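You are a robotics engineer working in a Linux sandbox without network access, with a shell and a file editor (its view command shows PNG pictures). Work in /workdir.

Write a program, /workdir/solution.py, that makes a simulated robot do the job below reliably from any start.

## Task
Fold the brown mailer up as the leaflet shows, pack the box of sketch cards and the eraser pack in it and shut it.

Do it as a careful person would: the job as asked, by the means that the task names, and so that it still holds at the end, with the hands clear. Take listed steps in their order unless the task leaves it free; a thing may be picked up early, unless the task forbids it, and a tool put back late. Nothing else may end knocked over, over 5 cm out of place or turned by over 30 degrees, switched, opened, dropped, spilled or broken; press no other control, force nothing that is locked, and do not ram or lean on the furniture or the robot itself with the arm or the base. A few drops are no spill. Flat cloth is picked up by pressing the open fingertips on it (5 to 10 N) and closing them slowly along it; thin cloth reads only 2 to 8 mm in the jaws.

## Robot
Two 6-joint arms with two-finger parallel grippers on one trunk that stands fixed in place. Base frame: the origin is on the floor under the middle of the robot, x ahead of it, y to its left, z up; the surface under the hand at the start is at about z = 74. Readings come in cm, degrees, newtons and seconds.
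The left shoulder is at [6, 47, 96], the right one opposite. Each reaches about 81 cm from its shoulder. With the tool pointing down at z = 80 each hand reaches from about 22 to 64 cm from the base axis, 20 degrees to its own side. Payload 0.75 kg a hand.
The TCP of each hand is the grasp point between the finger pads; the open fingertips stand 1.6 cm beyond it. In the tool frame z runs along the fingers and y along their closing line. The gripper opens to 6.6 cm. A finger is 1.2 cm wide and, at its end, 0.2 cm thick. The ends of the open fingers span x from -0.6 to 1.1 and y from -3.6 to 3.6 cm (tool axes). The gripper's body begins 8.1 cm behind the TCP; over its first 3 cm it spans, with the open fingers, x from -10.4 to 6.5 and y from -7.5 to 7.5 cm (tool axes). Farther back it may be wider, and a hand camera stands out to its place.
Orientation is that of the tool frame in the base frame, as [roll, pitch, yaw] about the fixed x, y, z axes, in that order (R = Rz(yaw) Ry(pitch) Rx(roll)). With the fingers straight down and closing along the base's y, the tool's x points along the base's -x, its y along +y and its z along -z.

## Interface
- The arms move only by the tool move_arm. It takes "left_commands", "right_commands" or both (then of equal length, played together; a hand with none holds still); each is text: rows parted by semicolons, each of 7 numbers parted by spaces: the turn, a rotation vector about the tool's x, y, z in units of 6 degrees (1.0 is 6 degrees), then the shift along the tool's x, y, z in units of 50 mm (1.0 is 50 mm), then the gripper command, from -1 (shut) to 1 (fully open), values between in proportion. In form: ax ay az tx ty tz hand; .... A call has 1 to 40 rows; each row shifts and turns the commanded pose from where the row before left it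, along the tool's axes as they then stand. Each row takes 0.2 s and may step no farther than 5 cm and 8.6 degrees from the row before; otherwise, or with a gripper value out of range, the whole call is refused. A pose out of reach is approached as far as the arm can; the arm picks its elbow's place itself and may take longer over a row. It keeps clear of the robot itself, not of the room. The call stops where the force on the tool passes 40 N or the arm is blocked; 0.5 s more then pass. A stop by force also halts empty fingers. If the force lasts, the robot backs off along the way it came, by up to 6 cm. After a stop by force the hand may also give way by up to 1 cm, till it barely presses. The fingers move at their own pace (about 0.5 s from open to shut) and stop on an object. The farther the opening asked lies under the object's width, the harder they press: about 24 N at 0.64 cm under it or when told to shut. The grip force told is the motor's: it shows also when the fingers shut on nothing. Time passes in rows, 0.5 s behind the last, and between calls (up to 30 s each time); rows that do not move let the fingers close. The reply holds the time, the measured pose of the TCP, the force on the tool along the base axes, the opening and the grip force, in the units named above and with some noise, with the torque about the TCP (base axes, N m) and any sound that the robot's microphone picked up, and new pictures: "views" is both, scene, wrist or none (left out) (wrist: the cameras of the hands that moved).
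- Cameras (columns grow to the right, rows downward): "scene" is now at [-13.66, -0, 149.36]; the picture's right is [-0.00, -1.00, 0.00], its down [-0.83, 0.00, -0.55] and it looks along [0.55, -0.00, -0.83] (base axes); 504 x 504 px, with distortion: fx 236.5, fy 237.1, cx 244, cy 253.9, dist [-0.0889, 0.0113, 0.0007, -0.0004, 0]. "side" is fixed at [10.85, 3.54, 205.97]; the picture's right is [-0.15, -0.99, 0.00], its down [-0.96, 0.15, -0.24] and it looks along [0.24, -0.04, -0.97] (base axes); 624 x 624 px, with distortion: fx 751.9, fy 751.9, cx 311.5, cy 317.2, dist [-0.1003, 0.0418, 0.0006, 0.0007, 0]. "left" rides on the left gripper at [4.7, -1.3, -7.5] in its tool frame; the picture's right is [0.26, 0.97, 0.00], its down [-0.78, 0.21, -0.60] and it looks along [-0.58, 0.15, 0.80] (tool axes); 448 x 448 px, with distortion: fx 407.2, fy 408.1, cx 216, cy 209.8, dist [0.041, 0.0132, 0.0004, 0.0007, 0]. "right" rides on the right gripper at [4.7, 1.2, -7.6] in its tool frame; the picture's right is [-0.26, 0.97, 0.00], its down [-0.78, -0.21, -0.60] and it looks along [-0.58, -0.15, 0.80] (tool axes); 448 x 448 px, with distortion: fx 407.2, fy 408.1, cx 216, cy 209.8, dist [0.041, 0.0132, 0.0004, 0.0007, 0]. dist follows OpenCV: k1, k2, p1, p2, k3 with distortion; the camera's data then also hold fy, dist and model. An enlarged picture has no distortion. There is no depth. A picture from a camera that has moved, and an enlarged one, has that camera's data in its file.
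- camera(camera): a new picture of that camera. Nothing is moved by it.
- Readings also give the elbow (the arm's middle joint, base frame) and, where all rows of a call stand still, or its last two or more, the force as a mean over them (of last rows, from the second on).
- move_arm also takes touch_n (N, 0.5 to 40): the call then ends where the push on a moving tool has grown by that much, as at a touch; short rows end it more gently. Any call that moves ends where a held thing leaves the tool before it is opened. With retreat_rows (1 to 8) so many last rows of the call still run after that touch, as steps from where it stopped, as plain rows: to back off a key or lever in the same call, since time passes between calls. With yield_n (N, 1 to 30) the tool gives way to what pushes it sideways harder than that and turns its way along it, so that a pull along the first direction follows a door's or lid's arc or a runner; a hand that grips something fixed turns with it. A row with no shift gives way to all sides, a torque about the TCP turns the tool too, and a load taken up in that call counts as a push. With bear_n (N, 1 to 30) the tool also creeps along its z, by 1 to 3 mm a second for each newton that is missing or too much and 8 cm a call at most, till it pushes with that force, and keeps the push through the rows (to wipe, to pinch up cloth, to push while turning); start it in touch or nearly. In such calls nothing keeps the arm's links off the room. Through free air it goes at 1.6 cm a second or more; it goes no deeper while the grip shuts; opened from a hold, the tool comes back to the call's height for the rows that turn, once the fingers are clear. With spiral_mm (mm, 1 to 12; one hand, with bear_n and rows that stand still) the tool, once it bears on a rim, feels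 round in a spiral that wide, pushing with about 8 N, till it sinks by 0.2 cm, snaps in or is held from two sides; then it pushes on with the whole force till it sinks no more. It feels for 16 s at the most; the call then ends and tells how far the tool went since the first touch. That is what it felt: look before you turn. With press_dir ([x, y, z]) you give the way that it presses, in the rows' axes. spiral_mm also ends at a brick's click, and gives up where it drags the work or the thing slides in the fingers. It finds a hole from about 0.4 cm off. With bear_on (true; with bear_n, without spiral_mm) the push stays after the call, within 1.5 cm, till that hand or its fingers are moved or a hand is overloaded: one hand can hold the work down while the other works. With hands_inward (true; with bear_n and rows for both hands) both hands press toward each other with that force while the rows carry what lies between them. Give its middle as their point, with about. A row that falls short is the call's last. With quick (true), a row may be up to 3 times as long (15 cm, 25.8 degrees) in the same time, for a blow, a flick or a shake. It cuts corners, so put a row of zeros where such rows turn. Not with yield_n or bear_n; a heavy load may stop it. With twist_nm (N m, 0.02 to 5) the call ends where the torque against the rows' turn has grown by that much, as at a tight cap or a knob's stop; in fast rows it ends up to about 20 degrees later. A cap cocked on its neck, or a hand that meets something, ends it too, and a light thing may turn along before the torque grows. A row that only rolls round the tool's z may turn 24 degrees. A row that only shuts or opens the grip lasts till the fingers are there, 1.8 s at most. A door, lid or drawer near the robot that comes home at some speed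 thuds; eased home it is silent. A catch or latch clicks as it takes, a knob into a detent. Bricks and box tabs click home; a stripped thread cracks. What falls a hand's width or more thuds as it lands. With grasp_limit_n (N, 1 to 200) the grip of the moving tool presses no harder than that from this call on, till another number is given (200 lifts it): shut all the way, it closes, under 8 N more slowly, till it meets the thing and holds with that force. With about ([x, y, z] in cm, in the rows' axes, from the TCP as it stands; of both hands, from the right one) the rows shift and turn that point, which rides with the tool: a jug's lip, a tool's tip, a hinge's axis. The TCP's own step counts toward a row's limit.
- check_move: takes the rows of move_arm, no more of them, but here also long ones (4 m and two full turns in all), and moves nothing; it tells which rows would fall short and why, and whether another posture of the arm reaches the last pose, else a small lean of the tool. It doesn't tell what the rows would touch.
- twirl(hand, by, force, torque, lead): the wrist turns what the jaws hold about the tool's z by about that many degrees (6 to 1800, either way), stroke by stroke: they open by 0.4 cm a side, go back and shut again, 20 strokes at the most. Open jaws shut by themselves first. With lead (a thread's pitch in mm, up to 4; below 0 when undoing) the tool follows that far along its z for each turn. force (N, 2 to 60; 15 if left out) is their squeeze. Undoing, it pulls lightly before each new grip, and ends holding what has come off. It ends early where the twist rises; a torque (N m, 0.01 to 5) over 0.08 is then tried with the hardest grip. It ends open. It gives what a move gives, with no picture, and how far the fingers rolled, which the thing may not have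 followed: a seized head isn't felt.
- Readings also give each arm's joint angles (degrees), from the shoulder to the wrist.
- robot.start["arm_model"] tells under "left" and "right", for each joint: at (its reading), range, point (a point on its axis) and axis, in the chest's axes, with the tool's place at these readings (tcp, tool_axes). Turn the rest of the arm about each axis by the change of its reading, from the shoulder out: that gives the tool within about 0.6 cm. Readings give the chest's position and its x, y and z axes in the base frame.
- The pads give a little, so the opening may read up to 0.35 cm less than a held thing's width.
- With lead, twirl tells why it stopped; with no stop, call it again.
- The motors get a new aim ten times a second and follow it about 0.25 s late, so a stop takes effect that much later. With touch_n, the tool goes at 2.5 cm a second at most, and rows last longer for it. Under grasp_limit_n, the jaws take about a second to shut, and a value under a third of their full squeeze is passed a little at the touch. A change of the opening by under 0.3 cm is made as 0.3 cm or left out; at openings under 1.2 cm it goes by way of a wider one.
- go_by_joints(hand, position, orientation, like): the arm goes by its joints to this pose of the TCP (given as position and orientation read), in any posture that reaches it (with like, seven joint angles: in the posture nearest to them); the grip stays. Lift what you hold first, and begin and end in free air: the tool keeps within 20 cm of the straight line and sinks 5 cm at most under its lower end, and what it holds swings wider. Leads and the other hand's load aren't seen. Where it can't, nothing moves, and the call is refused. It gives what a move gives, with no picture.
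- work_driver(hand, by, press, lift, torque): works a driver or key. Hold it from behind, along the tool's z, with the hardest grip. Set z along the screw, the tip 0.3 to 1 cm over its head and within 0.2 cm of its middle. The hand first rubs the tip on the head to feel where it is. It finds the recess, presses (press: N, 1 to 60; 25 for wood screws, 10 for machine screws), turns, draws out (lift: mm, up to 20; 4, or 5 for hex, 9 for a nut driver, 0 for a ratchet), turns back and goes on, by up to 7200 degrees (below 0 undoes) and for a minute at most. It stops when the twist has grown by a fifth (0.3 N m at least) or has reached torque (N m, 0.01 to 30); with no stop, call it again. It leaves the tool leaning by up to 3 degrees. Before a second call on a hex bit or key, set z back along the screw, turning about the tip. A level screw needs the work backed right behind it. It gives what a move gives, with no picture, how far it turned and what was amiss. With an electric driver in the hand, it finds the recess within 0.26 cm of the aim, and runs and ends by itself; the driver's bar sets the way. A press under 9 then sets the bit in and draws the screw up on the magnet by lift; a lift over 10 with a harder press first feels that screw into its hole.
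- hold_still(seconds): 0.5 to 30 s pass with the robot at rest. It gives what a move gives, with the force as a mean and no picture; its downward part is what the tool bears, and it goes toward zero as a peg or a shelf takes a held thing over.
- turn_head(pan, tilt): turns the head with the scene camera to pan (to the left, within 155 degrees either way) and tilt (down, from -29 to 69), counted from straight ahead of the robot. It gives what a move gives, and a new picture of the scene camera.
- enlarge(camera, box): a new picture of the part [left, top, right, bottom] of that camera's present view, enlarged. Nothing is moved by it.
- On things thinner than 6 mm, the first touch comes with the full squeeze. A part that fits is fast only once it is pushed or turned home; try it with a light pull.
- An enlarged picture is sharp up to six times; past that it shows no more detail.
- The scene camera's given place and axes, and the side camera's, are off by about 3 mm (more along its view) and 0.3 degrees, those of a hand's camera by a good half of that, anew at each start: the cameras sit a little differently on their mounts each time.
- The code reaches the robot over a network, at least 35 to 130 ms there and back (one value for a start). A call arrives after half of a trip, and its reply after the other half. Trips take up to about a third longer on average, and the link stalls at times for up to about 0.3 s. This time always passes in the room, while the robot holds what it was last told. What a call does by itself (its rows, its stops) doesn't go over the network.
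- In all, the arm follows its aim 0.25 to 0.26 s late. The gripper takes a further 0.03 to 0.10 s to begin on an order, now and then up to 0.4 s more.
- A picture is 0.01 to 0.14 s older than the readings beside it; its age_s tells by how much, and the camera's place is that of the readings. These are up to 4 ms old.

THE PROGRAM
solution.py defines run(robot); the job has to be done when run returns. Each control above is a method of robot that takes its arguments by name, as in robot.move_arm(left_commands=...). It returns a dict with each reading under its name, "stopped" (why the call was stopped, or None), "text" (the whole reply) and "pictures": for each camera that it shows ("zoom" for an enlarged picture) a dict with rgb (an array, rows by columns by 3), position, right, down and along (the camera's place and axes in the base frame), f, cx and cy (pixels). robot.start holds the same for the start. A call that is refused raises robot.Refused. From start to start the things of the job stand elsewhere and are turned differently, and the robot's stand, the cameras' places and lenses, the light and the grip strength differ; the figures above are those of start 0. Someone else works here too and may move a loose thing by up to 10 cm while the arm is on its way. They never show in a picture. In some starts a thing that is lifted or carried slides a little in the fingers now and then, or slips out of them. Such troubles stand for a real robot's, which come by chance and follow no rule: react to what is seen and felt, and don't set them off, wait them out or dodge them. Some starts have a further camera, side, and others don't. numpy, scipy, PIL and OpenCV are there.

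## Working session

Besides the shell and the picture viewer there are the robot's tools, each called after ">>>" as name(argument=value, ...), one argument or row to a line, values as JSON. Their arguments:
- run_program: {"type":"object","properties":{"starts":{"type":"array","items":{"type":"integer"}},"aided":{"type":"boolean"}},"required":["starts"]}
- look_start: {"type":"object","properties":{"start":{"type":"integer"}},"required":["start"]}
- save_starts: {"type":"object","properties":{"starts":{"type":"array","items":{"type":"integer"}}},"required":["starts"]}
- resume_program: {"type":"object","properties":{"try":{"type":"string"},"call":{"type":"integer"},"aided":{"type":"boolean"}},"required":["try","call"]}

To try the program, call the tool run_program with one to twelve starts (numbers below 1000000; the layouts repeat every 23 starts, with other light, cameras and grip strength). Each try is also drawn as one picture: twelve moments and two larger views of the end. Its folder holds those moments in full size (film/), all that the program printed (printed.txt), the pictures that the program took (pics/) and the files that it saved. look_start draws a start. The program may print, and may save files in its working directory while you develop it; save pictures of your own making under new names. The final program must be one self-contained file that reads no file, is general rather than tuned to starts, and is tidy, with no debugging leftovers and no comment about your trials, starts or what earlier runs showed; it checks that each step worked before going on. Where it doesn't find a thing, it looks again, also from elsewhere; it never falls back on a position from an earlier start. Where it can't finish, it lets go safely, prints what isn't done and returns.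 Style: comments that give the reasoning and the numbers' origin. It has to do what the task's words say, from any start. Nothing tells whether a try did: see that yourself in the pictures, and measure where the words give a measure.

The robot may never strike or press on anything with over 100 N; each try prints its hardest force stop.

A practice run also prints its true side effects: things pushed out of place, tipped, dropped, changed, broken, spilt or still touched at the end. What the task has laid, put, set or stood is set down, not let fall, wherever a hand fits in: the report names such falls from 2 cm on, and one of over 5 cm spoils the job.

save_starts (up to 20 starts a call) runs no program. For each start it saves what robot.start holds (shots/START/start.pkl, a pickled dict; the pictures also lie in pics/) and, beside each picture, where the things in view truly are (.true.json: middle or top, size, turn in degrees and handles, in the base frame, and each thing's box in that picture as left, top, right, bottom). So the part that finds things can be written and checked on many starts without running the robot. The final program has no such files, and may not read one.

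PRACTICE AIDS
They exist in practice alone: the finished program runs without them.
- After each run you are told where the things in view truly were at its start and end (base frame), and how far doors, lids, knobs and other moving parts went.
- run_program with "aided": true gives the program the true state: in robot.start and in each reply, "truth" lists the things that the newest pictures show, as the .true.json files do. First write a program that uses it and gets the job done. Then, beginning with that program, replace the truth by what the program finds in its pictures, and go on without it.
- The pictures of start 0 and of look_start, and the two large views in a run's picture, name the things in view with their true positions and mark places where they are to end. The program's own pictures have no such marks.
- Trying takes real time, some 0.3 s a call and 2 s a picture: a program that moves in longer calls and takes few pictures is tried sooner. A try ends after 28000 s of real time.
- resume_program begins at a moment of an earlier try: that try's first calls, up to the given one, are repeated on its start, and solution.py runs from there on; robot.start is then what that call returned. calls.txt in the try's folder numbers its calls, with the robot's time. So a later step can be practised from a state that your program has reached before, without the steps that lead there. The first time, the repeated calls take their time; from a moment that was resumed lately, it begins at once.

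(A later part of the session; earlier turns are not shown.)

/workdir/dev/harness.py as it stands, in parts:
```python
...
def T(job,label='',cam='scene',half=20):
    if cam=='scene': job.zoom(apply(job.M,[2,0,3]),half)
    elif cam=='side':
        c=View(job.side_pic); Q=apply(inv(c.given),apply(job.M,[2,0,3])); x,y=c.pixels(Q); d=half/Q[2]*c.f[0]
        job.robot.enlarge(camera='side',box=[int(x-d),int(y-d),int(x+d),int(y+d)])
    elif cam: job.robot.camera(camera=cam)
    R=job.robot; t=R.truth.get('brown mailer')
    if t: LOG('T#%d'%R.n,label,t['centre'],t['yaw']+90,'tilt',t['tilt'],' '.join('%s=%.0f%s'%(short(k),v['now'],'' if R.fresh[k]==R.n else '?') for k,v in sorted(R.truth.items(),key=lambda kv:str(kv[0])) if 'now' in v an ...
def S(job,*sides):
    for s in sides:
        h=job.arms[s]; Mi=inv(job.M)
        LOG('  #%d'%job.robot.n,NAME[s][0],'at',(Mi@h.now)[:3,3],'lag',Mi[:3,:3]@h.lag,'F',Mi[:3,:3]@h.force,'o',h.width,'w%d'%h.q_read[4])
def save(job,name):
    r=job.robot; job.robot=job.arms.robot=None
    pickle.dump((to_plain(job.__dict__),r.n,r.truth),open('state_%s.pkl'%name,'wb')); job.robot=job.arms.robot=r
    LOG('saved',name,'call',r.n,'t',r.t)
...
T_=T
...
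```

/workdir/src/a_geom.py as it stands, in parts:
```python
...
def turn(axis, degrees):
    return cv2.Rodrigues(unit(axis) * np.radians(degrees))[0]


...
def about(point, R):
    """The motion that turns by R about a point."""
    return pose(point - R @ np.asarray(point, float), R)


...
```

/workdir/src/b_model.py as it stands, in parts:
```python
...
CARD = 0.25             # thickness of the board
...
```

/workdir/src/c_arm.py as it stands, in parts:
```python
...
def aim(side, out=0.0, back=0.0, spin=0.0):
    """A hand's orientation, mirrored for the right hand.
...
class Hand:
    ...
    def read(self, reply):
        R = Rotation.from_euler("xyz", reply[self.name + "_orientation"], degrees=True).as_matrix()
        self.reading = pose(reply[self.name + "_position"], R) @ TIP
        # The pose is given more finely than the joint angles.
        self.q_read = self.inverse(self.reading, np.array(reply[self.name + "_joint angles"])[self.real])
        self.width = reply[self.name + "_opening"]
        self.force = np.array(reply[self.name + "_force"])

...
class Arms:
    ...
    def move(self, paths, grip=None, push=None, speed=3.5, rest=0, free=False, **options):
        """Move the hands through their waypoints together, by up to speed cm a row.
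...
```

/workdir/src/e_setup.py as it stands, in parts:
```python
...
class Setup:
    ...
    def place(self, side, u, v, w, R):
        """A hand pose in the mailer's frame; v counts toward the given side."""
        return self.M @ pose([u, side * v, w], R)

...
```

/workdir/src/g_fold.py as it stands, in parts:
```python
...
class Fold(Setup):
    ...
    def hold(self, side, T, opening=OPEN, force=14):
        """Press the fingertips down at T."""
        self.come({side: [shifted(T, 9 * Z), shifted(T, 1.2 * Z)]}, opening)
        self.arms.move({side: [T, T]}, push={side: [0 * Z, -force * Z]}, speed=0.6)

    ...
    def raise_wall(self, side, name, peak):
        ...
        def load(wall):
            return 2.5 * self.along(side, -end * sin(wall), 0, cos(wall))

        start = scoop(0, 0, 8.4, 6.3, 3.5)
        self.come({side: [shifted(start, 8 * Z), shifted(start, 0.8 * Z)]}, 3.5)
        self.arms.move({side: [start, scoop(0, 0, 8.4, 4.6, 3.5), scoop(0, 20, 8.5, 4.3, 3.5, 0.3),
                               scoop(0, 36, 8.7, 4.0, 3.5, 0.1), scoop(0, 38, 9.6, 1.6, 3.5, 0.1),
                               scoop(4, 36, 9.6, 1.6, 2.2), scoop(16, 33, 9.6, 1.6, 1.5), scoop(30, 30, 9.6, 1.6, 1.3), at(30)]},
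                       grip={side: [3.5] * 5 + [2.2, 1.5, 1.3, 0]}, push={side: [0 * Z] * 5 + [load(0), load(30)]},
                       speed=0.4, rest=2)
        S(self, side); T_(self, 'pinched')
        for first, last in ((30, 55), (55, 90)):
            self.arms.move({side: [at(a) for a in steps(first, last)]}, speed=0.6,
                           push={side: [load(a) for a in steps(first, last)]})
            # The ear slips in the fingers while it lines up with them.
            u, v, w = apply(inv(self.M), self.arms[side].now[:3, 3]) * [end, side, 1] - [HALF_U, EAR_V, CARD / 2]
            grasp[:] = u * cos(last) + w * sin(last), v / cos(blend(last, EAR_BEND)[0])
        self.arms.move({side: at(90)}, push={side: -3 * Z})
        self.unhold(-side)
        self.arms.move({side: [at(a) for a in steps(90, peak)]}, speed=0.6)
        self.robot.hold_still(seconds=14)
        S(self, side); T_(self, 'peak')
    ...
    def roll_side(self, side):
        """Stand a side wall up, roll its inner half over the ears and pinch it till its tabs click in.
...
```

```bash
cd /workdir && cat src/d_vision.py src/e_setup.py
```

```text
# ---------------------------------------------------------------------------
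# Pictures
# ---------------------------------------------------------------------------

class View:
    """A picture with its lens and the camera's given pose."""

    def __init__(self, picture):
        self.rgb = np.asarray(picture["rgb"])
        self.size = self.rgb.shape[0]
        self.f = np.array([picture["f"], picture.get("fy", picture["f"])], float)
        self.centre = np.array([picture["cx"], picture["cy"]], float)
        self.dist = picture.get("dist")
        axes = np.array([picture["right"], picture["down"], picture["along"]], float).T
        self.given = pose(picture["position"], Rotation.from_matrix(axes).as_matrix())
        self.pose = self.given
        smooth = cv2.GaussianBlur(self.rgb.astype(np.float32), (0, 0), 1.0)
        total = smooth.sum(2) + 12
        self.bright = total / 3
        self.warm = (smooth[..., 0] - smooth[..., 1]) / total      # brown card high, green table low

    def pixels(self, Q):
        """Where points in the camera's frame show."""
        p = Q[..., :2] / np.maximum(Q[..., 2:], 0.5)
        if self.dist is not None:
            k1, k2, p1, p2, k3 = self.dist
            x, y = p[..., 0], p[..., 1]
            r = np.minimum(x * x + y * y, 2.5)
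            gain = 1 + r * (k1 + r * (k2 + r * k3))
            p = np.stack([x * gain + 2 * p1 * x * y + p2 * (r + 2 * x * x),
                          y * gain + 2 * p2 * x * y + p1 * (r + 2 * y * y)], -1)
        return p * self.f + self.centre

    def project(self, points):
        return self.pixels(apply(inv(self.pose), points))


def sample(image, px):
    px = px.astype(np.float32)
    return cv2.remap(image, px[..., 0], px[..., 1], cv2.INTER_LINEAR,
                     borderMode=cv2.BORDER_CONSTANT, borderValue=(np.nan,) * 4)


def blank_rim():
    """Points along the flat blank's cut edges, with their outward normals."""
    scale, shift = 20, np.array([14, 22])
    mask = np.zeros((45 * scale, 45 * scale), np.uint8)
    outlines = [p.outline for p in PANELS.values()] + SLOTS
    for k, outline in enumerate(outlines):
        cv2.fillPoly(mask, [np.round((outline + shift) * scale * 16).astype(np.int32)], int(k < len(PANELS)), shift=4)

    def card(points):
        cell = np.round((points + shift) * scale).astype(int)
        return mask[cell[:, 1], cell[:, 0]] > 0

    points, normals = [], []
    for outline in outlines:
        for a, b in zip(outline, np.roll(outline, -1, 0)):
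            count = int(norm(b - a) / 0.35)
            if count < 2:
                continue
            along = a + (b - a) * ((np.arange(count) + 0.5) / count)[:, None]
            for n in unit([b[1] - a[1], a[0] - b[0]]) * np.array([[1], [-1]]):
                cut = card(along - 0.15 * n) & ~card(along + 0.15 * n) & ~card(along + 0.3 * n)
                points += list(along[cut])
                normals += [n] * int(cut.sum())
    return lift(np.array(points), CARD), lift(np.array(normals), 0)


RIM_POINTS, RIM_NORMALS = blank_rim()


def warmth_levels(view):
    """The warmth of the table and of the card, as the two clusters of the well lit pixels."""
    values = view.warm[view.bright > 0.5 * np.percentile(view.bright, 70)][::7]
    low, high = np.percentile(values, [3, 97])
    for _ in range(8):
        middle = (low + high) / 2
        low, high = np.median(values[values <= middle]), np.median(values[values > middle])
    return float(low), float(high)


def match_rim(view, C, reach, levels):
    """Seek the blank's edges within reach pixels of where the pose C (blank in camera) shows them.

    Returns the points on the blank, where they are seen, and the edge's normal there.
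    """
    low, high = levels
    P = RIM_POINTS.copy()
    P[((inv(C)[:3, 3] - P) * RIM_NORMALS).sum(1) > 0, 2] = 0       # a cut face that shows ends at the table
    Q = apply(C, P)
    px = view.pixels(Q)
    along = view.pixels(apply(C, P + 0.05 * np.cross(Z, RIM_NORMALS))) - px
    n = along[:, ::-1] * [1, -1] / (np.linalg.norm(along, axis=1)[:, None] + 1e-9)
    n *= np.sign((n * (view.pixels(apply(C, P + 0.05 * RIM_NORMALS)) - px)).sum(1))[:, None]
    shown = (Q[:, 2] > 3) & (px > 3).all(1) & (px < view.size - 3).all(1)
    P, px, n = P[shown], px[shown], n[shown]
    if not len(P):
        return P, px, n
    steps = np.arange(-reach - 2, reach + 2.1, 0.5)
    line = px[:, None] + steps[None, :, None] * n[:, None]
    warm, bright = sample(view.warm, line), sample(view.bright, line)
    middle, dark = (low + high) / 2, 0.3 * np.percentile(view.bright, 70)
    edge = (warm[:, :-8] > middle) & (warm[:, 8:] < middle) & (warm[:, :-8] - warm[:, 8:] > 0.35 * (high - low)) \
        & (np.minimum(bright[:, :-8], bright[:, 8:]) > dark)
    slope = np.nan_to_num(warm[:, 2:-6] - warm[:, 6:-2]) * edge
    peak = (slope > 0.8 * slope.max(1, keepdims=True)) \
        & (np.abs(np.arange(slope.shape[1]) - slope.argmax(1)[:, None]) < 5)
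    offset = (slope * peak * steps[4:-4]).sum(1) / ((slope * peak).sum(1) + 1e-9)
    found = slope.max(1) > 0
    return P[found], (px + offset[:, None] * n)[found], n[found]


def fit_blank(view, C, slide=0):
    """The flat blank's pose in the camera's frame, from the guess C, and the edge points that fit.

    With slide, the guess may be so many pixels off.
    """
    levels = low, high = warmth_levels(view)
    if slide:
        seen = np.clip((view.warm - (low + high) / 2) / (high - low) * 3, -1, 1) \
            * (view.bright > 0.4 * np.percentile(view.bright, 70))
        drawn = np.full((view.size + 2 * slide,) * 2, -1, np.float32)
        for panel in PANELS.values():
            Q = apply(C, lift(panel.outline, CARD))
            if Q[:, 2].min() > 2:
                cv2.fillPoly(drawn, [np.round(np.clip(view.pixels(Q), -5e3, 5e3) + slide).astype(np.int32)], 1)
        score = cv2.matchTemplate(drawn, seen.astype(np.float32), cv2.TM_CCORR)
        dy, dx = np.degrees((np.array(np.unravel_index(score.argmax(), score.shape)) - slide) / view.f[0])
        C = nudge([0, 0, 0, dy, -dx, 0]) @ C
    for reach in (25, 18, 12, 8, 5, 4, 3) if slide else (8, 5, 4, 3):
        P, px, n = match_rim(view, C, reach, levels)
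        if len(P) < 30:
            return C, (P[:0], px[:0], n[:0])
        Q = apply(C, P)
        fit = least_squares(lambda x: ((view.pixels(apply(nudge(x, Q.mean(0)), Q)) - px) * n).sum(1), np.zeros(6),
                            loss="cauchy", f_scale=max(0.5, reach / 5), x_scale=[1, 1, 1, 3, 3, 3], max_nfev=20)
        C = nudge(fit.x, Q.mean(0)) @ C
    good = np.abs(fit.fun) < 1.5
    return C, (P[good], px[good], n[good])


def from_above(view, image, z, x_range, y_range, scale):
    """An image of the view as the plane at height z looks from above (rows: x, columns: y)."""
    x, y = np.meshgrid(np.arange(*x_range, 1 / scale), np.arange(*y_range, 1 / scale), indexing="ij")
    return sample(image, view.project(np.stack([x, y, np.full_like(x, z)], -1)))


def seek_blank(view, table):
    """The flat blank's rough pose: its outline is tried at every place and turn."""
    scale, x_range, y_range, half = 2, (-10, 90), (-62, 62), 30
    low, high = warmth_levels(view)
    seen = np.clip((view.warm - (low + high) / 2) / (high - low) * 3, -1, 1) \
        * (view.bright > 0.4 * np.percentile(view.bright, 70))
    seen = np.nan_to_num(from_above(view, seen.astype(np.float32), table, x_range, y_range, scale))
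    best = (-np.inf, None)
    for yaw in range(-90, 91, 3):
        drawn = np.zeros((2 * half * scale + 1,) * 2, np.float32)
        for panel in PANELS.values():
            px = (panel.outline @ turn(Z, yaw)[:2, :2].T + half)[:, ::-1] * scale
            cv2.fillPoly(drawn, [np.round(px).astype(np.int32)], 1)
        area = drawn.sum()
        drawn = 2 * drawn - cv2.dilate(drawn, np.ones((9, 9)))
        score = cv2.matchTemplate(seen, drawn, cv2.TM_CCORR) / area
        row, column = np.unravel_index(score.argmax(), score.shape)
        if score.max() > best[0]:
            best = score.max(), flat_pose(x_range[0] + half + row / scale, y_range[0] + half + column / scale, table, yaw)
    return best[1] if best[0] > 0.6 else None


# ---------------------------------------------------------------------------
# Finding the blank and calibrating on it
# ---------------------------------------------------------------------------

TABLE = 74.0


class Setup:
    def __init__(self, robot):
        self.robot = robot
        self.arms = Arms(robot)
        self.M = None                   # the mailer's pose
        self.angles = {}                # its creases' angles
        self.head_fix = np.eye(4)       # the scene camera's true pose in the frame of its given one

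    def place(self, side, u, v, w, R):
        """A hand pose in the mailer's frame; v counts toward the given side."""
        return self.M @ pose([u, side * v, w], R)

    def parked(self, side):
        return pose([32, side * 27, 100], aim(side, 10, 0, -60))

    def park(self, *sides):
        self.arms.move({s: self.arms[s].swing(self.parked(s)) for s in sides or SIDES})

    def leave(self, side, *ways, **options):
        """Go by some waypoints to the parking place, without turning the hand further."""
        last = ways[-1] if ways else self.arms[side].goal
        self.arms.move({side: [*ways, pose(self.parked(side)[:3, 3], last[:3, :3])]}, **options)

    def come(self, ways, opening):
        """Turn each hand at its parking place, then go through its waypoints, which lie in free air."""
        turns = {s: self.arms[s].swing(pose(self.parked(s)[:3, 3], ways[s][0][:3, :3])) for s in ways}
        count = max(map(len, turns.values()))
        self.arms.move({s: turns[s] + turns[s][-1:] * (count - len(turns[s])) + ways[s] for s in ways},
                       grip={s: opening for s in ways}, free=True)

    def zoom(self, point, half):
        """An enlarged scene picture that spans half cm to each side of a point."""
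        Q = apply(inv(self.head.given), point)
        x, y = self.head.pixels(Q)
        d = half / Q[2] * self.head.f[0]
        x, y = np.clip([x, y], d, self.head.size - d)
        reply = self.robot.enlarge(camera="scene", box=[int(round(n)) for n in (x - d, y - d, x + d, y + d)])
        view = View(reply["pictures"]["zoom"])
        view.pose = view.given @ self.head_fix
        return view

    def hand_view(self, side, reply=None):
        hand = self.arms[side]
        reply = reply or self.robot.camera(camera=hand.name)
        view = View(reply["pictures"][hand.name])
        view.q, view.on_hand = hand.q_read, inv(hand.reading) @ view.given
        view.pose = hand.now @ view.on_hand @ hand.mount
        return view

    def begin(self):
        self.arms.move({s: pose(np.maximum(self.arms[s].now[:3, 3], [-99, -99, 100]), self.arms[s].now[:3, :3])
                        for s in SIDES}, grip={s: OPEN for s in SIDES})
        self.park()
        self.head = View(self.robot.turn_head(pan=0, tilt=54)["pictures"]["scene"])

    def find_blank(self):
        rough = seek_blank(self.zoom([42, 0, TABLE], 42), TABLE)
        if rough is None:
            raise Trouble("the flat mailer was not found")
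        view = self.zoom(apply(rough, [7, 0, 0]), 25)
        C, edges = fit_blank(view, inv(view.pose) @ rough, slide=15)
        P, px, n = edges
        fit = least_squares(lambda x: ((view.project(apply(flat_pose(x[0], x[1], TABLE, x[2]), P)) - px) * n).sum(1),
                            [rough[0, 3], rough[1, 3], yaw_of(rough)], loss="cauchy")
        self.M = flat_pose(fit.x[0], fit.x[1], TABLE, fit.x[2])
        return view, edges

    def calibrate(self):
        scene, scene_edges = self.find_blank()
        shots = []
        middle = self.M[:3, 3]
        for s in SIDES:
            for u, v, height, out, back, spin in ((2, 9, 21, 8, -5, 25), (4, 6, 15, 32, -12, -25), (1, 5, 22, 5, 0, -55),
                                                  (0, 6, 12, 15, -22, -95), (-2, 8, 17, 20, 8, -140), (2, 9, 14, 5, 20, -100)):
                R = aim(s, out, back, spin)
                look = R @ [-0.58, 0, 0.8]
                target = middle + [u, s * v, 0]
                target[1] = s * max(s * target[1], 3)
                tip = target + look * (height + 8) / look[2] - R @ [4.7, 0, -9.1]
                tip[0] = np.clip(tip[0], 26, 44)
                tip[1] = s * np.clip(s * tip[1], 0, 20)
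                view = self.hand_view(s, self.arms.move({s: pose(tip, R)}, free=True, views="wrist"))
                C, edges = fit_blank(view, inv(view.pose) @ self.M, slide=70)
                if len(edges[0]) > 80:
                    shots.append((s, view, edges))
            self.park(s)

        def misses(x):
            M = flat_pose(*x[:2], TABLE, x[2])
            out = []
            for s, view, (P, px, n) in shots + [(0, scene, scene_edges)]:
                if s:
                    k = 9 if s == LEFT else 21
                    camera = self.arms[s].forward(view.q + x[k:k + 6]) @ view.on_hand @ nudge(x[k + 6:k + 12])
                else:
                    camera = view.given @ nudge(x[3:9])
                out.append(((view.pixels(apply(inv(camera) @ M, P[::2])) - px[::2]) * n[::2]).sum(1) * 0.3)
            spread = np.r_[.3, .3, .6, .3, .3, .3, np.tile([1, .3, .3, 3, 3, 3, .15, .15, .4, .2, .2, .2], 2)]
            return np.concatenate(out + [x[3:] / spread])

        x = np.r_[self.M[:2, 3], yaw_of(self.M), np.zeros(30)]
        x = least_squares(misses, x, max_nfev=12).x
        fit = least_squares(misses, x, loss="soft_l1", max_nfev=12)
        x = fit.x
        self.M, self.head_fix = flat_pose(*x[:2], TABLE, x[2]), nudge(x[3:9])
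        for s, k in ((LEFT, 9), (RIGHT, 21)):
            self.arms[s].offsets, self.arms[s].mount = x[k:k + 6], nudge(x[k + 6:k + 12])
```

```bash
cd /workdir && cat dev/harness.py dev/dry.py dev/mk.sh dev/log.sh dev/mont.py; cat /tmp/exp.py; echo ------; sed -n '/^def run/,$p' runs/037_start2/solution.py; cat runs/037_start2/printed.txt | tail -30
```

```text
# ---- development harness
import pickle, glob, os, copy, traceback
np.set_printoptions(precision=2, suppress=True, linewidth=200)
TN={'front wall':'front','back wall':'back','lid':'lid'}
for _s in SIDES:
    for _a,_b in (('outer wall','outer'),('wall top','rim'),('inner wall','inner'),('front ear','front ear'),('back ear','back ear'),('lid wing','wing')): TN[NAME[_s]+' '+_a]=(_b,_s)
def short(n): return n if isinstance(n,str) else ''.join(w[0] for w in n[0].split()).upper()+{'outer':'u','rim':'m','inner':'n','wing':'g'}.get(n[0],'')+'LR'[n[1]<0].lower()
class Tap:
    def __init__(s,robot,n=0):
        s._r=robot; s.start=robot.start; s.Refused=robot.Refused; s.n=n; s.truth={}; s.fresh={}; s.t=0; s.note(robot.start)
    def note(s,r):
        s.t=r.get('t',s.t)
        for t in r.get('truth') or []:
            n=t['name'].replace('brown mailer ',''); n=TN.get(n,'tuck' if 'tuck' in n else n); s.truth[n]=t; s.fresh[n]=s.n
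        if 'text' in r:
            for l in r['text'].split('\n'):
                if l and not l.startswith(('left_','right_','left joints','right joints','t:','chest','head','picture')) and 'it has an f' not in l and 'stops so far' not in l and 'truth' not in l: LOG('   >>',l[:200])
    def __getattr__(s,name):
        def f(**k):
            s.n+=1; r=getattr(s._r,name)(**k); s.note(r); return r
        return f
_LOGF=[None]
def LOG(*a):
    if _LOGF[0] is None: _LOGF[0]=open('log.txt','w')
    print(*a,file=_LOGF[0],flush=True)
def true_M(job):
    t=job.robot.truth['brown mailer']; return flat_pose(t['centre'][0],t['centre'][1],74.,t['yaw']+90)
def true_angles(job): return {k:v['now'] for k,v in job.robot.truth.items() if 'now' in v}
def T(job,label='',cam='scene',half=20):
    if cam=='scene': job.zoom(apply(job.M,[2,0,3]),half)
    elif cam=='side':
        c=View(job.side_pic); Q=apply(inv(c.given),apply(job.M,[2,0,3])); x,y=c.pixels(Q); d=half/Q[2]*c.f[0]
        job.robot.enlarge(camera='side',box=[int(x-d),int(y-d),int(x+d),int(y+d)])
    elif cam: job.robot.camera(camera=cam)
    R=job.robot; t=R.truth.get('brown mailer')
    if t: LOG('T#%d'%R.n,label,t['centre'],t['yaw']+90,'tilt',t['tilt'],' '.join('%s=%.0f%s'%(short(k),v['now'],'' if R.fresh[k]==R.n else '?') for k,v in sorted(R.truth.items(),key=lambda kv:str(kv[0])) if 'now' in v and abs(v['now'])>.5))
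def S(job,*sides):
    for s in sides:
        h=job.arms[s]; Mi=inv(job.M)
        LOG('  #%d'%job.robot.n,NAME[s][0],'at',(Mi@h.now)[:3,3],'lag',Mi[:3,:3]@h.lag,'F',Mi[:3,:3]@h.force,'o',h.width,'w%d'%h.q_read[4])
def save(job,name):
    r=job.robot; job.robot=job.arms.robot=None
    pickle.dump((to_plain(job.__dict__),r.n,r.truth),open('state_%s.pkl'%name,'wb')); job.robot=job.arms.robot=r
    LOG('saved',name,'call',r.n,'t',r.t)
def to_plain(o):
    if isinstance(o,dict): return {k:to_plain(v) for k,v in o.items()}
    if isinstance(o,(list,tuple)): return type(o)(to_plain(v) for v in o)
    if type(o).__name__ in globals() and hasattr(o,'__dict__'): return {'__cls__':type(o).__name__,'d':to_plain(o.__dict__)}
    return o
def from_plain(o):
    if isinstance(o,dict):
        if '__cls__' in o:
            x=object.__new__(globals()[o['__cls__']]); x.__dict__=from_plain(o['d']); return x
        return {k:from_plain(v) for k,v in o.items()}
    if isinstance(o,(list,tuple)): return type(o)(from_plain(v) for v in o)
    return o
def load(robot,cls,run,name):
    d,n,truth=pickle.load(open(glob.glob('/workdir/runs/%s*/state_%s.pkl'%(run,name))[0],'rb'))
    job=object.__new__(cls); job.__dict__=from_plain(d); job.robot=job.arms.robot=Tap(robot,n)
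    for k,v in truth.items(): job.robot.truth.setdefault(k,v); job.robot.fresh.setdefault(k,0)
    return job
def fresh(robot,cls):
    job=cls(Tap(robot)); job.side_pic=robot.start['pictures'].get('side'); return job
T_=T
def noted(job,angles): return lambda f:f
def Q(job,s,label=''):
    h=job.arms[s]; LOG('  q',label,h.q_read.astype(int),'err',h.q_goal-h.q_read,'way',h.way.round(0).astype(int),'lag',h.lag,'F',h.force)
def truth_pose(job):
    R=job.robot; A=[];B=[]; F=panel_frames(true_angles(job))
    for k,t in R.truth.items():
        if 'pivot' in t and R.fresh[k]==R.n and k in PANELS and (PANELS[k].parent=='floor' or k[0] in('rim','inner') and abs(R.truth.get(('outer',k[1]),{}).get('now',99))<5):
            A.append(apply(F[PANELS[k].parent],PANELS[k].hinge)[:2]); B.append(t['pivot'][:2])
    t=R.truth['brown mailer']; A=np.array(A+[[0,0]]); B=np.array(B+[t['centre'][:2]])
    f=lambda x:np.r_[(A@turn(Z,x[2])[:2,:2].T+x[:2]-B).ravel()/.04,(x[2]-t['yaw']-90)/.3]
    return least_squares(f,[*t['centre'][:2],t['yaw']+90],loss='soft_l1').x
def sync(job,label='',off=(-.67,0,-.45)):
    T(job,label); x=truth_pose(job)+off; job.M=flat_pose(x[0],x[1],74,x[2]); job.angles=true_angles(job)
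def true_item(job,name,off=(-.67,0)):
    t=job.robot.truth[name]; return flat_pose(t['centre'][0]+off[0],t['centre'][1]+off[1],74,t['yaw'])
def carry(job,side,A,B,G):
    """prototype: item poses A, B; grip G in the item's frame"""
    job.come({side:[shifted(A@G,12*Z),shifted(A@G,3*Z)]},OPEN)
    job.arms.move({side:A@G},speed=1); job.arms.move({},grip={side:0},grasp_limit_n=10); S(job,side)
    job.arms.move({side:[shifted(A@G,6*Z),shifted(B@G,6*Z),shifted(B@G,.8*Z)]},speed=2); job.arms.move({side:B@G},speed=.5); S(job,side)
    job.arms.move({},grip={side:OPEN},grasp_limit_n=200); job.leave(side,shifted(B@G,10*Z))
#!/usr/bin/env python3
"""dry.py <<EOF ... script using j ... EOF : runs the program's motions with ideal arms and reports tight places."""
import sys; sys.path.insert(0,'/workdir/dev'); import fake,numpy as np,cv2,traceback,pickle
G=fake.source(); globals().update({k:v for k,v in G.items() if k[0]!='_'})
NOTES=[]; SHOTS=[]
def noted(job,angles):
    def deco(f):
        def g(*a,**k):
            T=f(*a,**k); NOTES.append((T,angles(*a,**k))); return T
        return g
    return deco
G['noted']=noted
for n in ('S','T_','T','LOG','sync'): globals()[n]=G[n]=lambda *a,**k:None
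def hand_cloud(T,o,k=3): return np.vstack([apply(P,fake.PARTS[a]['S'][::k]) for a,P in fake.part_poses(T,o).items()])
def card_gaps(M,ang,T,o):
    F=panel_frames(ang); PP=fake.part_poses(T,o); out={}; c=apply(T,[0,0,-11])
    tips=[apply(T,[0,sg*o/2,0]) for sg in (1,-1)]
    for n in F:
        W=apply(M@F[n],fake.panel_samples(G,n)); W=W[np.linalg.norm(W-c,axis=1)<15]
        if not len(W): continue
        for a,P in PP.items():
            V=W[np.linalg.norm(W-tips[a=='f-'],axis=1)>1.7] if a[0]=='f' else W
            if len(V):
                d=fake.sd(a,P,V).min()-.125
                if d<(.1 if a[0]=='f' else 1.0): out[short(n)+'/'+(a[0] if a[0]=='f' else a)]=min(d,out.get(short(n)+'/'+a[0],9))
    return out
class DryArms(Arms):
    def __init__(s,job):
        s.job=job; s.hands=fake.hands(G); s.quiet=False
        for k,h in s.hands.items():
            A=job.parked(k); h.q_goal=h.q_read=h.inverse(A,h.at); h.opening=h.width=OPEN; h.sag=np.zeros(6)
    def play(s,rows,options):
        rows={k:[x[:2] for x in r] for k,r in rows.items()}; n=len(next(iter(rows.values()))); bad={}
        def low(key,v,i):
            if v<bad.get(key,(99,))[0]: bad[key]=(v,i)
        for i in range(n):
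            for k,r in rows.items():
                h=s[k]; T,o=r[i]; q=h.inverse(T,h.q_goal); t=NAME[k][0]+':'
                if np.abs(q-h.q_goal).max()>22: low(t+'jump',-np.abs(q-h.q_goal).max(),i)
                h.q_goal=h.q_read=q; h.opening=h.width=o
                reach=norm(T[:3,3]-21.55*T[:3,2]-[6,k*47,96]); m=np.minimum(q-h.limits[:,0],h.limits[:,1]-q)
                if reach>57.5: low(t+'reach',58.5-reach,i)
                if m.min()<10: low(t+'limit%d'%(m.argmin()+1),m.min(),i)
                if q[4]<15: low(t+'pitch',q[4],i)
            if s.quiet or (i%2 and i<n-1): continue
            ang=dict(s.job.angles)
            for k,r in rows.items():
                if NOTES:
                    d=[norm(N[:3,3]-r[i][0][:3,3])+norm(N[:3,:3]-r[i][0][:3,:3]) for N,_ in NOTES]
                    if min(d)<1: ang.update(NOTES[int(np.argmin(d))][1])
            for k,h in s.hands.items():
                T,o=h.goal,h.opening; t=NAME[k][0]+':'
                if k in rows or ang!=s.job.angles:
                    for key,v in card_gaps(s.job.M,ang,T,o).items(): low(t+key,v,i)
                if k in rows:
                    d,a,w=fake.hand_room(T,o)
                    if d<(1.5 if w=='plate' else .8): low(t+w+'/'+a,d,i)
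            hh=fake.hand_hand(s[1].goal,s[1].opening,s[-1].goal,s[-1].opening)
            if hh[0]<2.5: low('HH/%s/%s'%hh[1:],hh[0],i)
            s.last=ang
        if bad:
            fr=[f for f in traceback.extract_stack() if f.name not in('move','play','<module>')]
            print('%s:%s [%d]'%(fr[-1].name if fr else '',(fr[-1].lineno if fr else 0),n),' '.join('%s=%.1f@%d'%(k,*v) for k,v in bad.items()))
        return {'stopped':None}
    def take(s,reply,moved): pass
class Dummy:
    def __getattr__(s,n): return lambda **k:{}
def dry(cls,x=34,angles=None):
    j=object.__new__(cls); j.M=flat_pose(x,0,74,0); j.angles=dict(angles or {}); j.arms=DryArms(j); j.robot=Dummy(); j.dry=True; return j
def snap(j,ang=None): SHOTS.append((j.M,{**j.angles,**(ang or {})},[(h.goal,h.opening) for h in j.arms.hands.values()]))
exec(sys.stdin.read())
if SHOTS: cv2.imwrite('/workdir/pics/m.png',np.vstack([fake.draw(G,M,a,h,size=300) for M,a,h in SHOTS])[...,::-1])
#!/bin/bash
# build a development solution.py from src/*, the harness and the experiment on stdin
cd /workdir; cat src/[a-y]_*.py dev/harness.py - > solution.py; python3 -m py_compile solution.py; rm -rf __pycache__
#!/bin/bash
cd /workdir; n=$(ls runs | tail -1 | cut -c1-3); for d in runs/${1:-$n}_*; do echo "== $d"; cat $d/log.txt 2>/dev/null; done; date +%H:%M
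#!/usr/bin/env python3
"""mont.py run cols size name-patterns... -> pics/m.png"""
import sys,glob,os
from PIL import Image, ImageDraw, ImageEnhance
import numpy as np
run=sys.argv[1]
if run=='last': run=sorted(glob.glob('/workdir/runs/*'))[-1]
elif not os.path.isdir(run): run=sorted(glob.glob('/workdir/runs/'+run+'*'))[-1]
cols=int(sys.argv[2]); size=int(sys.argv[3])
fs=[]
for p in sys.argv[4:]:
    fs+=sorted(glob.glob(f'{run}/pics/{p}*.png'))+sorted(glob.glob(f'{run}/{p}*.png'))+sorted(glob.glob(f'{run}/{p}*.jpg'))
gam=float(os.environ.get('GAM',0.75))
n=len(fs); rows=(n+cols-1)//cols
o=Image.new('RGB',(cols*size,rows*size))
for k,f in enumerate(fs):
    im=Image.open(f).convert('RGB'); s=size/max(im.size); im=im.resize((int(im.size[0]*s),int(im.size[1]*s)),Image.LANCZOS)
    im=Image.fromarray((255*(np.asarray(im)/255.)**gam).astype(np.uint8))
    ImageDraw.Draw(im).text((3,3),os.path.basename(f)[:-4],fill=(255,255,0))
    o.paste(im,((k%cols)*size,(k//cols)*size))
o.save(os.environ.get('OUT','/workdir/pics/m.png')); print(run,n,o.size)
def over(self,name,peak,sw=25,top=-50):
    end, ear = (1 if name == "back" else -1), (name + " ear", LEFT)
    bend=lambda wall: np.interp(wall,(85,120,160),(0,top*.6,top))
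    @noted(self, lambda side,wall: {name: wall, (ear[0], 1): bend(wall),(ear[0], -1): bend(wall)})
    def at(side,wall):
        F = panel_frames({name: wall, ear: bend(wall)})[ear]
        R = turn(Z, -end * sw) @ np.array([[end, 0, 0], [0, 0, -1], [0, end, 0]])
        return self.M @ mirrored(side, F @ pose([end * (HALF_U + 3.7), EAR_V + 1.3, CARD / 2], R))
    w0=self.angles[name]
    self.come({s:[shifted(at(s,w0)@pose(-7*Z),5*Z),at(s,w0)@pose(-6*Z),at(s,w0)] for s in SIDES},3.5)
    self.arms.move({},grip={s:0 for s in SIDES},rest=2); S(self,*SIDES); T_(self,'pinched')
    for a,b in ((w0,120),(120,145),(145,peak)):
        self.arms.move({s:[at(s,w) for w in steps(a,b)] for s in SIDES},push={s:[-np.interp(w,(85,110,150),(0,3,6))*Z for w in steps(a,b)] for s in SIDES},speed=.6)
        S(self,*SIDES); T_(self,'over %d'%b)
    self.robot.hold_still(seconds=14); T_(self,'held')
    self.arms.move({s:[at(s,w) for w in steps(peak,92)] for s in SIDES},push={s:[-np.interp(w,(85,110,150),(0,3,6))*Z for w in steps(peak,92)] for s in SIDES},speed=.6)
    S(self,*SIDES); T_(self,'back')
    self.arms.move({},grip={s:3.5 for s in SIDES},rest=2)
    self.arms.move({s:[at(s,92)@pose(-7*Z),pose(self.parked(s)[:3,3],at(s,92)[:3,:3])] for s in SIDES})
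------
def run(robot):
    j=load(robot,Fold,'036','l1')
    for s in SIDES:
        if s<0: j.lift_side(s); sync(j,'lifted'); save(j,'l%d'%s)
        if j.angles['outer',s]<28: return
        j.hold(-s,j.place(-s,-1.7,3.4,CARD,aim(-s,20,-8,90)),0)
        j.roll_side(s); j.unhold(-s)
        sync(j,'rolled'); save(j,'r%d'%s)
        if j.angles['outer',s]<80: return
```

```bash
cd /workdir && cat runs/037_start2/log.txt; ls runs/037_start2 runs/037_start2/pics; cat runs/037_start2/calls.txt | tail -20 | cut -c1-200; python3 dev/mont.py 037 3 420 '*zoom'
```

```text
  #200 l at [-4.11 10.19  8.77] lag [-0.22 -0.33 -0.07] F [-2.87  3.99  2.5 ] o 5.96 w35
T#201 roll [90. 20. 36. 40.  6.] [42.2, -0.5, 74.1] -2.0 tilt 0 BEr=95 BEl=96 FEr=93 FEl=92 Inl=8 Our=1 Oul=91 Rml=10 back=87 front=90
  #202 l at [-3.25  7.19  5.07] lag [-0.41 -0.15 -0.37] F [-3.18  4.37  5.3 ] o 6.3 w33
T#203 roll [90.  87.  30.  24.   6.2] [42.2, -0.5, 74.1] -2.0 tilt 0 BEr=95 BEl=96 FEr=93 FEl=94 Inl=13 Our=1 Oul=91 Rml=68 back=87 front=90
  #204 l at [-2.33  7.62  2.83] lag [-0.07 -0.27  0.35] F [-3.26  3.87  4.7 ] o 4.44 w59
T#205 roll [ 90.   126.     0.     0.     4.31] [42.2, -0.4, 74.1] -2.0 tilt 0 BEr=95 BEl=95 FEr=93 FEl=92 Inl=31 Our=1 Oul=91 Rml=99 back=88 front=90
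  #206 l at [-2.52  8.31  1.5 ] lag [0.12 0.12 0.01] F [ 1.75 -3.73  8.  ] o 2.37 w56
T#207 roll [ 90.   165.     0.     0.     2.15] [42.2, -0.4, 74.1] -2.0 tilt 0 BEr=95 BEl=89 FEr=93 FEl=90 Inl=61 Our=1 Oul=89 Rml=98 back=88 front=90
  #208 l at [-2.56  8.49  1.5 ] lag [ 0.16  0.48 -0.2 ] F [ 2.05 -3.72  5.9 ] o 2.0 w55
T#209 pinched [42.2, -0.4, 74.1] -2.0 tilt 0 BEr=95 BEl=89 FEr=93 FEl=90 Inl=77 Our=1 Oul=89 Rml=87 back=88 front=90
T#213 rolled [42.3, -0.4, 74.1] -2.0 tilt 0 BEr=95? BEl=89? FEr=93 FEl=89 Inl=39 Our=1 Oul=51 Rml=54 back=88? front=90?
saved r1 call 213 t 537.1
runs/037_start2:
calls.txt
film
film.png
log.txt
pics
printed.txt
solution.py
state_r1.pkl

runs/037_start2/pics:
249_zoom.json
249_zoom.png
254_zoom.json
254_zoom.png
256_zoom.json
256_zoom.png
259_zoom.json
259_zoom.png
261_zoom.json
261_zoom.png
263_zoom.json
263_zoom.png
267_zoom.json
267_zoom.png
194 498.2 s move_arm
195 501.2 s move_arm
196 501.3 s enlarge
197 504.9 s move_arm
198 507.0 s move_arm
199 512.5 s move_arm
200 519.1 s move_arm
201 519.2 s enlarge
202 522.7 s move_arm
203 522.8 s enlarge
204 525.4 s move_arm
205 525.5 s enlarge
206 527.3 s move_arm
207 527.4 s enlarge
208 529.2 s move_arm
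209 529.3 s enlarge
210 530.7 s move_arm
211 533.5 s move_arm
212 537.1 s move_arm
213 537.2 s enlarge
/workdir/runs/037_start2 7 (1260, 1260)
```

View /workdir/pics/m.png

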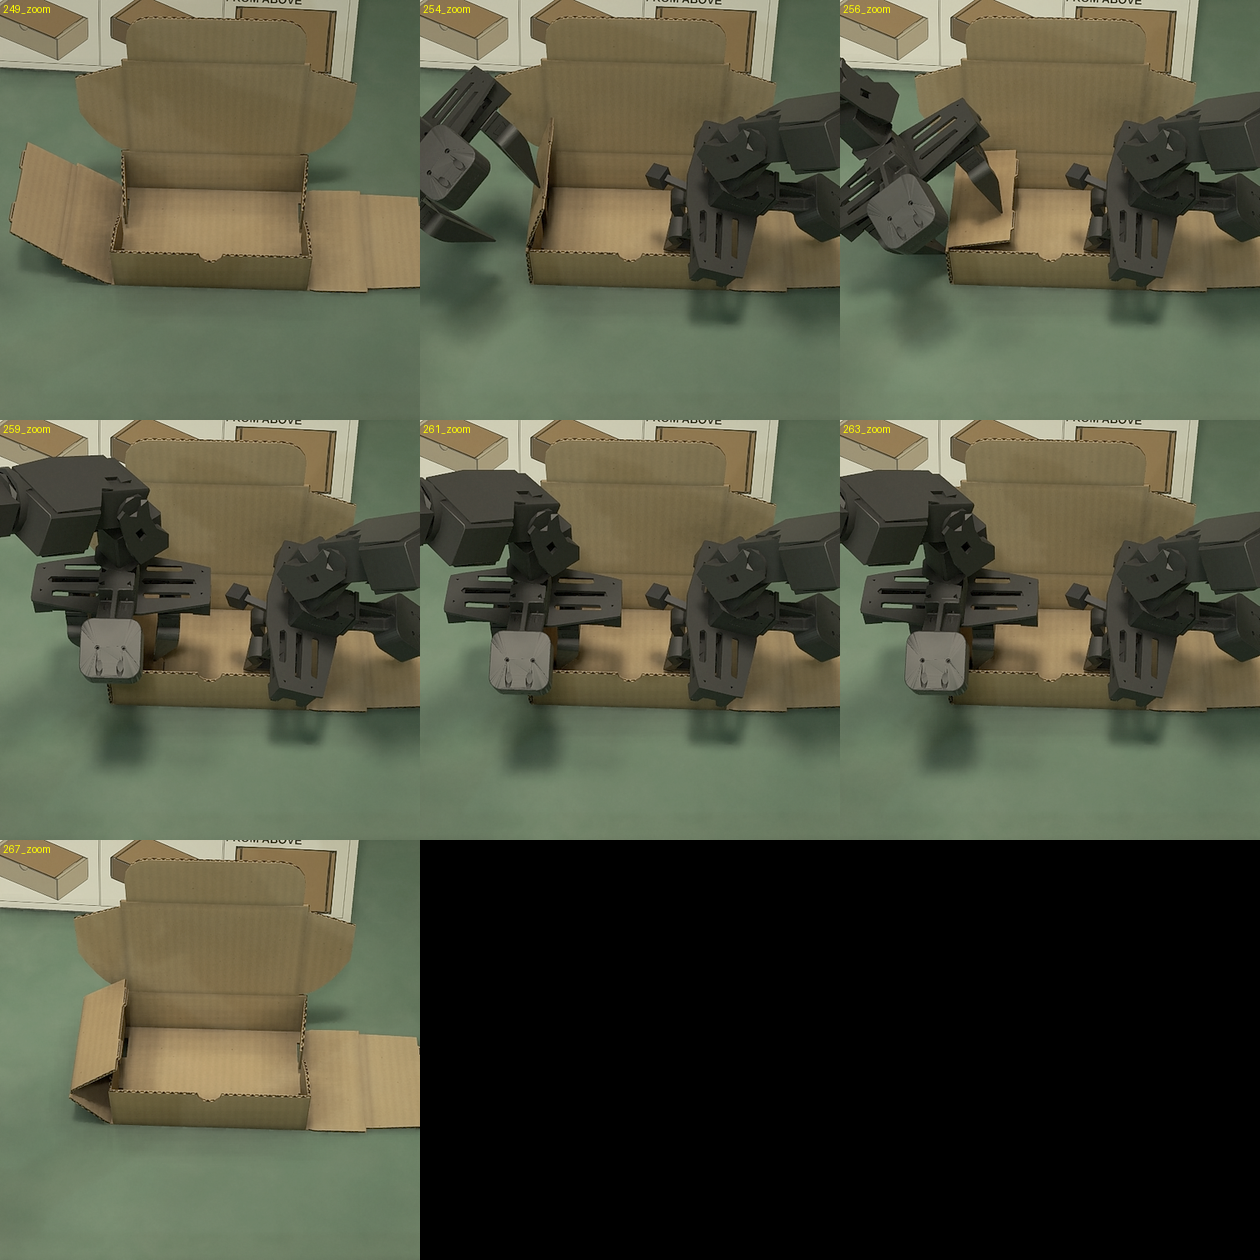

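```bash
cd /workdir && python3 - <<'EOF'
import pickle
d,n,t=pickle.load(open('runs/037_start2/state_r1.pkl','rb'))
for k in (('inner',1),('rim',1),('outer',1),'lid','tuck',('wing',1),'brown mailer'): print(k,t.get(k))
print([k for k in t])
EOF
cat runs/037_start2/printed.txt; cat dev/fake.py
```

```text
('inner', 1) {'name': 'brown mailer left inner wall', 'centre': [42.6, 9.9, 80.5], 'handles': [[42.6, 8.4, 81.5]], 'moves': 'turns', 'axis': [1.0, -0.04, 0.0], 'pivot': [42.7, 12.1, 78.9], 'now': 38.9, 'shut_open': [90.0, 0.0]}
('rim', 1) {'name': 'brown mailer left wall top', 'centre': [42.7, 12.1, 78.6], 'moves': 'turns', 'axis': [1.0, -0.04, 0.0], 'pivot': [42.7, 12.2, 78.3], 'now': 54.3, 'shut_open': [90.0, 0.0]}
('outer', 1) {'name': 'brown mailer left outer wall', 'centre': [42.7, 10.6, 76.2], 'moves': 'turns', 'axis': [1.0, -0.04, 0.0], 'pivot': [42.6, 8.9, 74.1], 'now': 51.4, 'shut_open': [90.0, 0.0]}
lid {'name': 'brown mailer lid', 'centre': [48.5, -0.6, 85.2], 'moves': 'turns', 'axis': [-0.04, -1.0, 0.0], 'pivot': [48.3, -0.6, 79.4], 'now': 0.1, 'shut_open': [90.0, 0.0]}
tuck {'name': 'brown mailer tuck flap', 'centre': [48.8, -0.6, 93.2], 'handles': [[48.8, -0.6, 94.7]], 'moves': 'turns', 'axis': [-0.04, -1.0, 0.0], 'pivot': [48.7, -0.6, 90.9], 'now': 0.0, 'shut_open': [90.0, 0.0]}
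('wing', 1) {'name': 'brown mailer left lid wing', 'centre': [48.9, 9.5, 85.3], 'handles': [[49.0, 11.2, 86.6]], 'moves': 'turns', 'axis': [0.03, 0.0, 1.0], 'pivot': [48.8, 7.6, 85.0], 'now': 0.0, 'shut_open': [90.0, 0.0]}
brown mailer {'name': 'brown mailer', 'centre': [42.3, -0.4, 74.1], 'size': [18.6, 11.8, 0.3], 'yaw': -92.0, 'tilt': 0, 'foot_top_z': [74.0, 74.3]}
['brown mailer', 'box of sketch cards', 'inside', 'eraser pack', ('inner', 1), ('wing', -1), ('wing', 1), ('rim', 1), ('inner', -1), 'board clip', ('rim', -1), ('front ear', -1), ('front ear', 1), ('outer', 1), 'tuck', ('outer', -1), ('back ear', -1), ('back ear', 1), 'stump cup', 'front', 'back', 'lid', 'drawing board', 'board holder']
"""Offline stand-in: ideal kinematics, joint limits, clearances, drawings."""
import sys,glob,pickle,numpy as np,cv2
from scipy.spatial import ConvexHull, cKDTree
def _box(x,y,z): return np.array([[a,b,c] for a in x for b in y for c in z],float)
def _finger(sg):
    P=[]
    for z,x0,x1,y0,y1 in ((0,-.6,.6,0,.2),(-5.3,-2.25,1.95,.42,2.4),(-6.6,-2.85,2.6,.55,2.6),(-9,-2.1,1.9,.55,2.6)):
        P+=list(_box((x0,x1),(sg*y0,sg*y1),(z,)))
    return np.array(P)
def _hull(P):
    h=ConvexHull(P); S=[]
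    for s in h.simplices:
        a,b,c=P[s]; n=int(max(np.linalg.norm(a-b),np.linalg.norm(a-c),np.linalg.norm(b-c))/.7)+1
        S+=[a+(b-a)*i/n+(c-a)*k/n for i in range(n+1) for k in range(n+1-i)]
    S=np.array(S); S=S[np.unique(np.round(S/.35).astype(int),axis=0,return_index=True)[1]]
    return dict(P=P,eq=h.equations,S=np.vstack([S,P]),tri=h.simplices)
PARTS={'f+':_hull(_finger(1)),'f-':_hull(_finger(-1)),'rail':_hull(np.vstack([_box((-1.9,1.9),(-7.5,7.5),(-8.9,-11.7)),_box((-3.9,2.9),(-2.2,2.2),(-10.2,-12))])),
 'd405':_hull(np.array([[x,y,z] for z,x in ((-11.2,-10.5),(-13.7,-11.7),(-15.6,-7.3),(-15,-3.8),(-13,-3.8),(-12.6,-6.5)) for y in (-2.2,2.2)])),
 'cam':_hull(np.array([[x,y,z] for z,x in ((-8.6,5.4),(-9.8,6.4),(-11,4.7),(-9.8,3.8)) for y in (-2.4,2.4)])),
 'wrist':_hull(np.array([[3.8*np.cos(a),3.8*np.sin(a),z] for a in np.arange(8)*np.pi/4 for z in (-12,-24)]))}
def part_poses(T,o):
    out={}
    for n in PARTS:
        D=np.eye(4); D[1,3]={'f+':o/2,'f-':-o/2}.get(n,0); out[n]=T@D
    return out
def _ap(T,P): return P@T[:3,:3].T+T[:3,3]
def sd(n,T,W):
    Q=(W-T[:3,3])@T[:3,:3]; e=PARTS[n]['eq']; return (Q@e[:,:3].T+e[:,3]).max(1)
def hand_hand(Ta,oa,Tb,ob):
    A,B=part_poses(Ta,oa),part_poses(Tb,ob); best=(99,)
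    for a in A:
        W=_ap(A[a],PARTS[a]['S'][::2])
        for b in B:
            if np.linalg.norm(W.mean(0)-_ap(B[b],PARTS[b]['P']).mean(0))>20: continue
            d=sd(b,B[b],W).min()
            if d<best[0]: best=(round(float(d),1),a,b)
    return best
def hand_room(T,o):
    best=(99,); fb=99
    for a,P in part_poses(T,o).items():
        W=_ap(P,PARTS[a]['S'])
        pl=np.maximum(W[:,0]-18.3,W[:,2]-82.2).min()
        if pl<best[0]: best=(round(float(pl),1),a,'plate')
        t=W[:,2].min()-74
        if a[0]!='f' and t<best[0]: best=(round(float(t),1),a,'table')
    return best
_PS={}
def panel_samples(G,name):
    if name not in _PS:
        o=G['PANELS'][name].outline; lo,hi=o.min(0),o.max(0)
        P=[(u,v) for u in np.arange(lo[0],hi[0],.4) for v in np.arange(lo[1],hi[1],.4) if cv2.pointPolygonTest(o.astype(np.float32),(float(u),float(v)),False)>=0]
        for a,b in zip(o,np.roll(o,-1,0)):
            n=int(np.linalg.norm(a-b)/.2)+1; P+=[a+(b-a)*i/n for i in range(n)]
        _PS[name]=np.c_[np.array(P),np.full(len(P),.125)]
    return _PS[name]
def hand_card(G,M,ang,T,o,lim=.6):
    F=G['panel_frames'](ang); out=[]
    PP=part_poses(T,o)
    for n in F:
        W=_ap(M@F[n],panel_samples(G,n))
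        for a,P in PP.items():
            d=sd(a,P,W).min()-.125
            if d<lim: out.append((n,a,round(float(d),2)))
    return out
def draw(G,M,ang,hands,views=((0,0),(90,0),(0,89),(35,35)),size=380,half=20,centre=(2,0,7),label=''):
    """views: (azimuth, elevation); azimuth 0 looks from the robot, 90 from the left"""
    F=G['panel_frames'](ang); polys=[]; Mi=np.linalg.inv(M)
    for n,p in G['PANELS'].items():
        polys.append((_ap(F[n],np.c_[p.outline,np.full(len(p.outline),.125)]),(215,170,110),1))
    for k,(T,o) in enumerate(hands):
        for a,P in part_poses(Mi@T,o).items():
            W=_ap(P,PARTS[a]['P'])
            for t in PARTS[a]['tri']: polys.append((W[t],(110,130,220) if k==0 else (220,110,120),0))
    ims=[]
    for az,el in views:
        az,el=np.radians([az,el]); fw=np.array([np.cos(az)*np.cos(el),-np.sin(az)*np.cos(el),-np.sin(el)]); r=np.array([-np.sin(az),-np.cos(az),0]); dn=np.cross(fw,r)
        im=np.full((size,size,3),245,np.uint8); zb=np.full((size,size),1e9); s=size/2/half; yy,xx=np.mgrid[:size,:size]; edges=[]
        for P,c,e in polys:
            Q=np.c_[(P-centre)@r*s+size/2,(P-centre)@dn*s+size/2,(P-centre)@fw]
            nrm=np.sum(np.cross(Q,np.roll(Q,-1,0)),0); n3=np.sum(np.cross(P,np.roll(P,-1,0)),0); n3/=np.linalg.norm(n3)+1e-9
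            if e: edges.append(Q)
            if abs(nrm[2])<1e-3: continue
            m=np.zeros((size,size),np.uint8); cv2.fillPoly(m,[np.round(Q[:,:2]).astype(np.int32)],1); iy,ix=np.nonzero(m)
            z=np.clip(Q[0,2]-(nrm[0]*(ix-Q[0,0])+nrm[1]*(iy-Q[0,1]))/nrm[2],Q[:,2].min(),Q[:,2].max()); ok=z<zb[iy,ix]
            zb[iy[ok],ix[ok]]=z[ok]; im[iy[ok],ix[ok]]=np.array(c)*(.6+.4*abs(n3@[.3,.5,.81]))
        for Q in edges:
            for a,b in zip(Q,np.roll(Q,-1,0)):
                L=a+(b-a)*np.linspace(0,1,int(np.linalg.norm((a-b)[:2]))+2)[:,None]; ix,iy=np.round(L[:,:2]).astype(int).T
                ok=(ix>=0)&(iy>=0)&(ix<size)&(iy<size); ix,iy,z=ix[ok],iy[ok],L[ok,2]; vis=z<zb[iy,ix]+.4
                im[iy[vis],ix[vis]]=(60,30,0); h=~vis&(np.arange(len(ix))%4==0); im[iy[h],ix[h]]=(120,80,40)
        ims.append(im)
    im=np.hstack(ims); cv2.putText(im,label,(3,14),0,.45,(0,0,0),1); return im
def source():
    G={}
    exec(''.join(open(f).read() for f in sorted(glob.glob('/workdir/src/[a-y]_*.py')))+open('/workdir/dev/harness.py').read(),G); return G
def hands(G):
    st=pickle.load(open('/workdir/shots/2/start.pkl','rb')); return {s:G['Hand'](s,st) for s in (1,-1)}
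def reach(G,h,T,via=None):
    """joint angles reached by a straight move from the parked pose"""
    A=via if via is not None else G['pose']([32,h.side*27,100],G['aim'](h.side,10,0,-60)); q=h.inverse(A,h.at)
    for f in np.linspace(0,1,12): q=h.inverse(G['between'](A,T,f),q)
    w=T[:3,3]-21.55*T[:3,2]-[6,h.side*47,96]
    bad=(q<h.limits[:,0]+4).any() or (q>h.limits[:,1]-4).any() or np.linalg.norm(w)>59
    return ('BAD ' if bad else '')+'r=%.1f q=%s'%(np.linalg.norm(w),q.astype(int))
```

```bash
cd /workdir && python3 - <<'EOF'
s=open('src/g_fold.py').read()
s=s.replace("""        S(self, side); T_(self, 'pinched')
        self.arms.move({}, grip={side: 3.0}, push={side: 0 * Z}, rest=2)
""","""        S(self, side); T_(self, 'pinched')
        return pinch
        self.arms.move({}, grip={side: 3.0}, push={side: 0 * Z}, rest=2)
""")
open('src/g_fold.py','w').write(s)
EOF
dev/mk.sh <<'EOF'
def run(robot):
    j=load(robot,Fold,'036','l1'); s=1
    j.hold(-s,j.place(-s,-1.7,3.4,CARD,aim(-s,20,-8,90)),0)
    P=j.roll_side(s); save(j,'stall')
    def rep(l): S(j,s); T(j,l,cam='left')
    rep('stall')
    j.arms.move({},push={s:0*Z},rest=3); rep('nopush')
    j.arms.move({},push={s:5*Z},rest=3); rep('up5')
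    j.arms.move({},push={s:-14*Z},rest=3); rep('down14')
    j.arms.move({},push={s:-5*Z},grip={s:2.4},rest=3); rep('open')
    j.arms.move({},grip={s:0},rest=3); rep('again')
    for a in (8,-8):
        j.arms.move({s:about(P[:3,3],turn(X,a))@P},speed=.4,rest=2); rep('tilt%d'%a)
    j.arms.move({s:P},push={s:-5*Z+8*Y},rest=3); rep('out8')
    j.arms.move({s:P},push={s:-5*Z-8*Y},rest=3); rep('in8')
EOF
```

```text
(no output)
```

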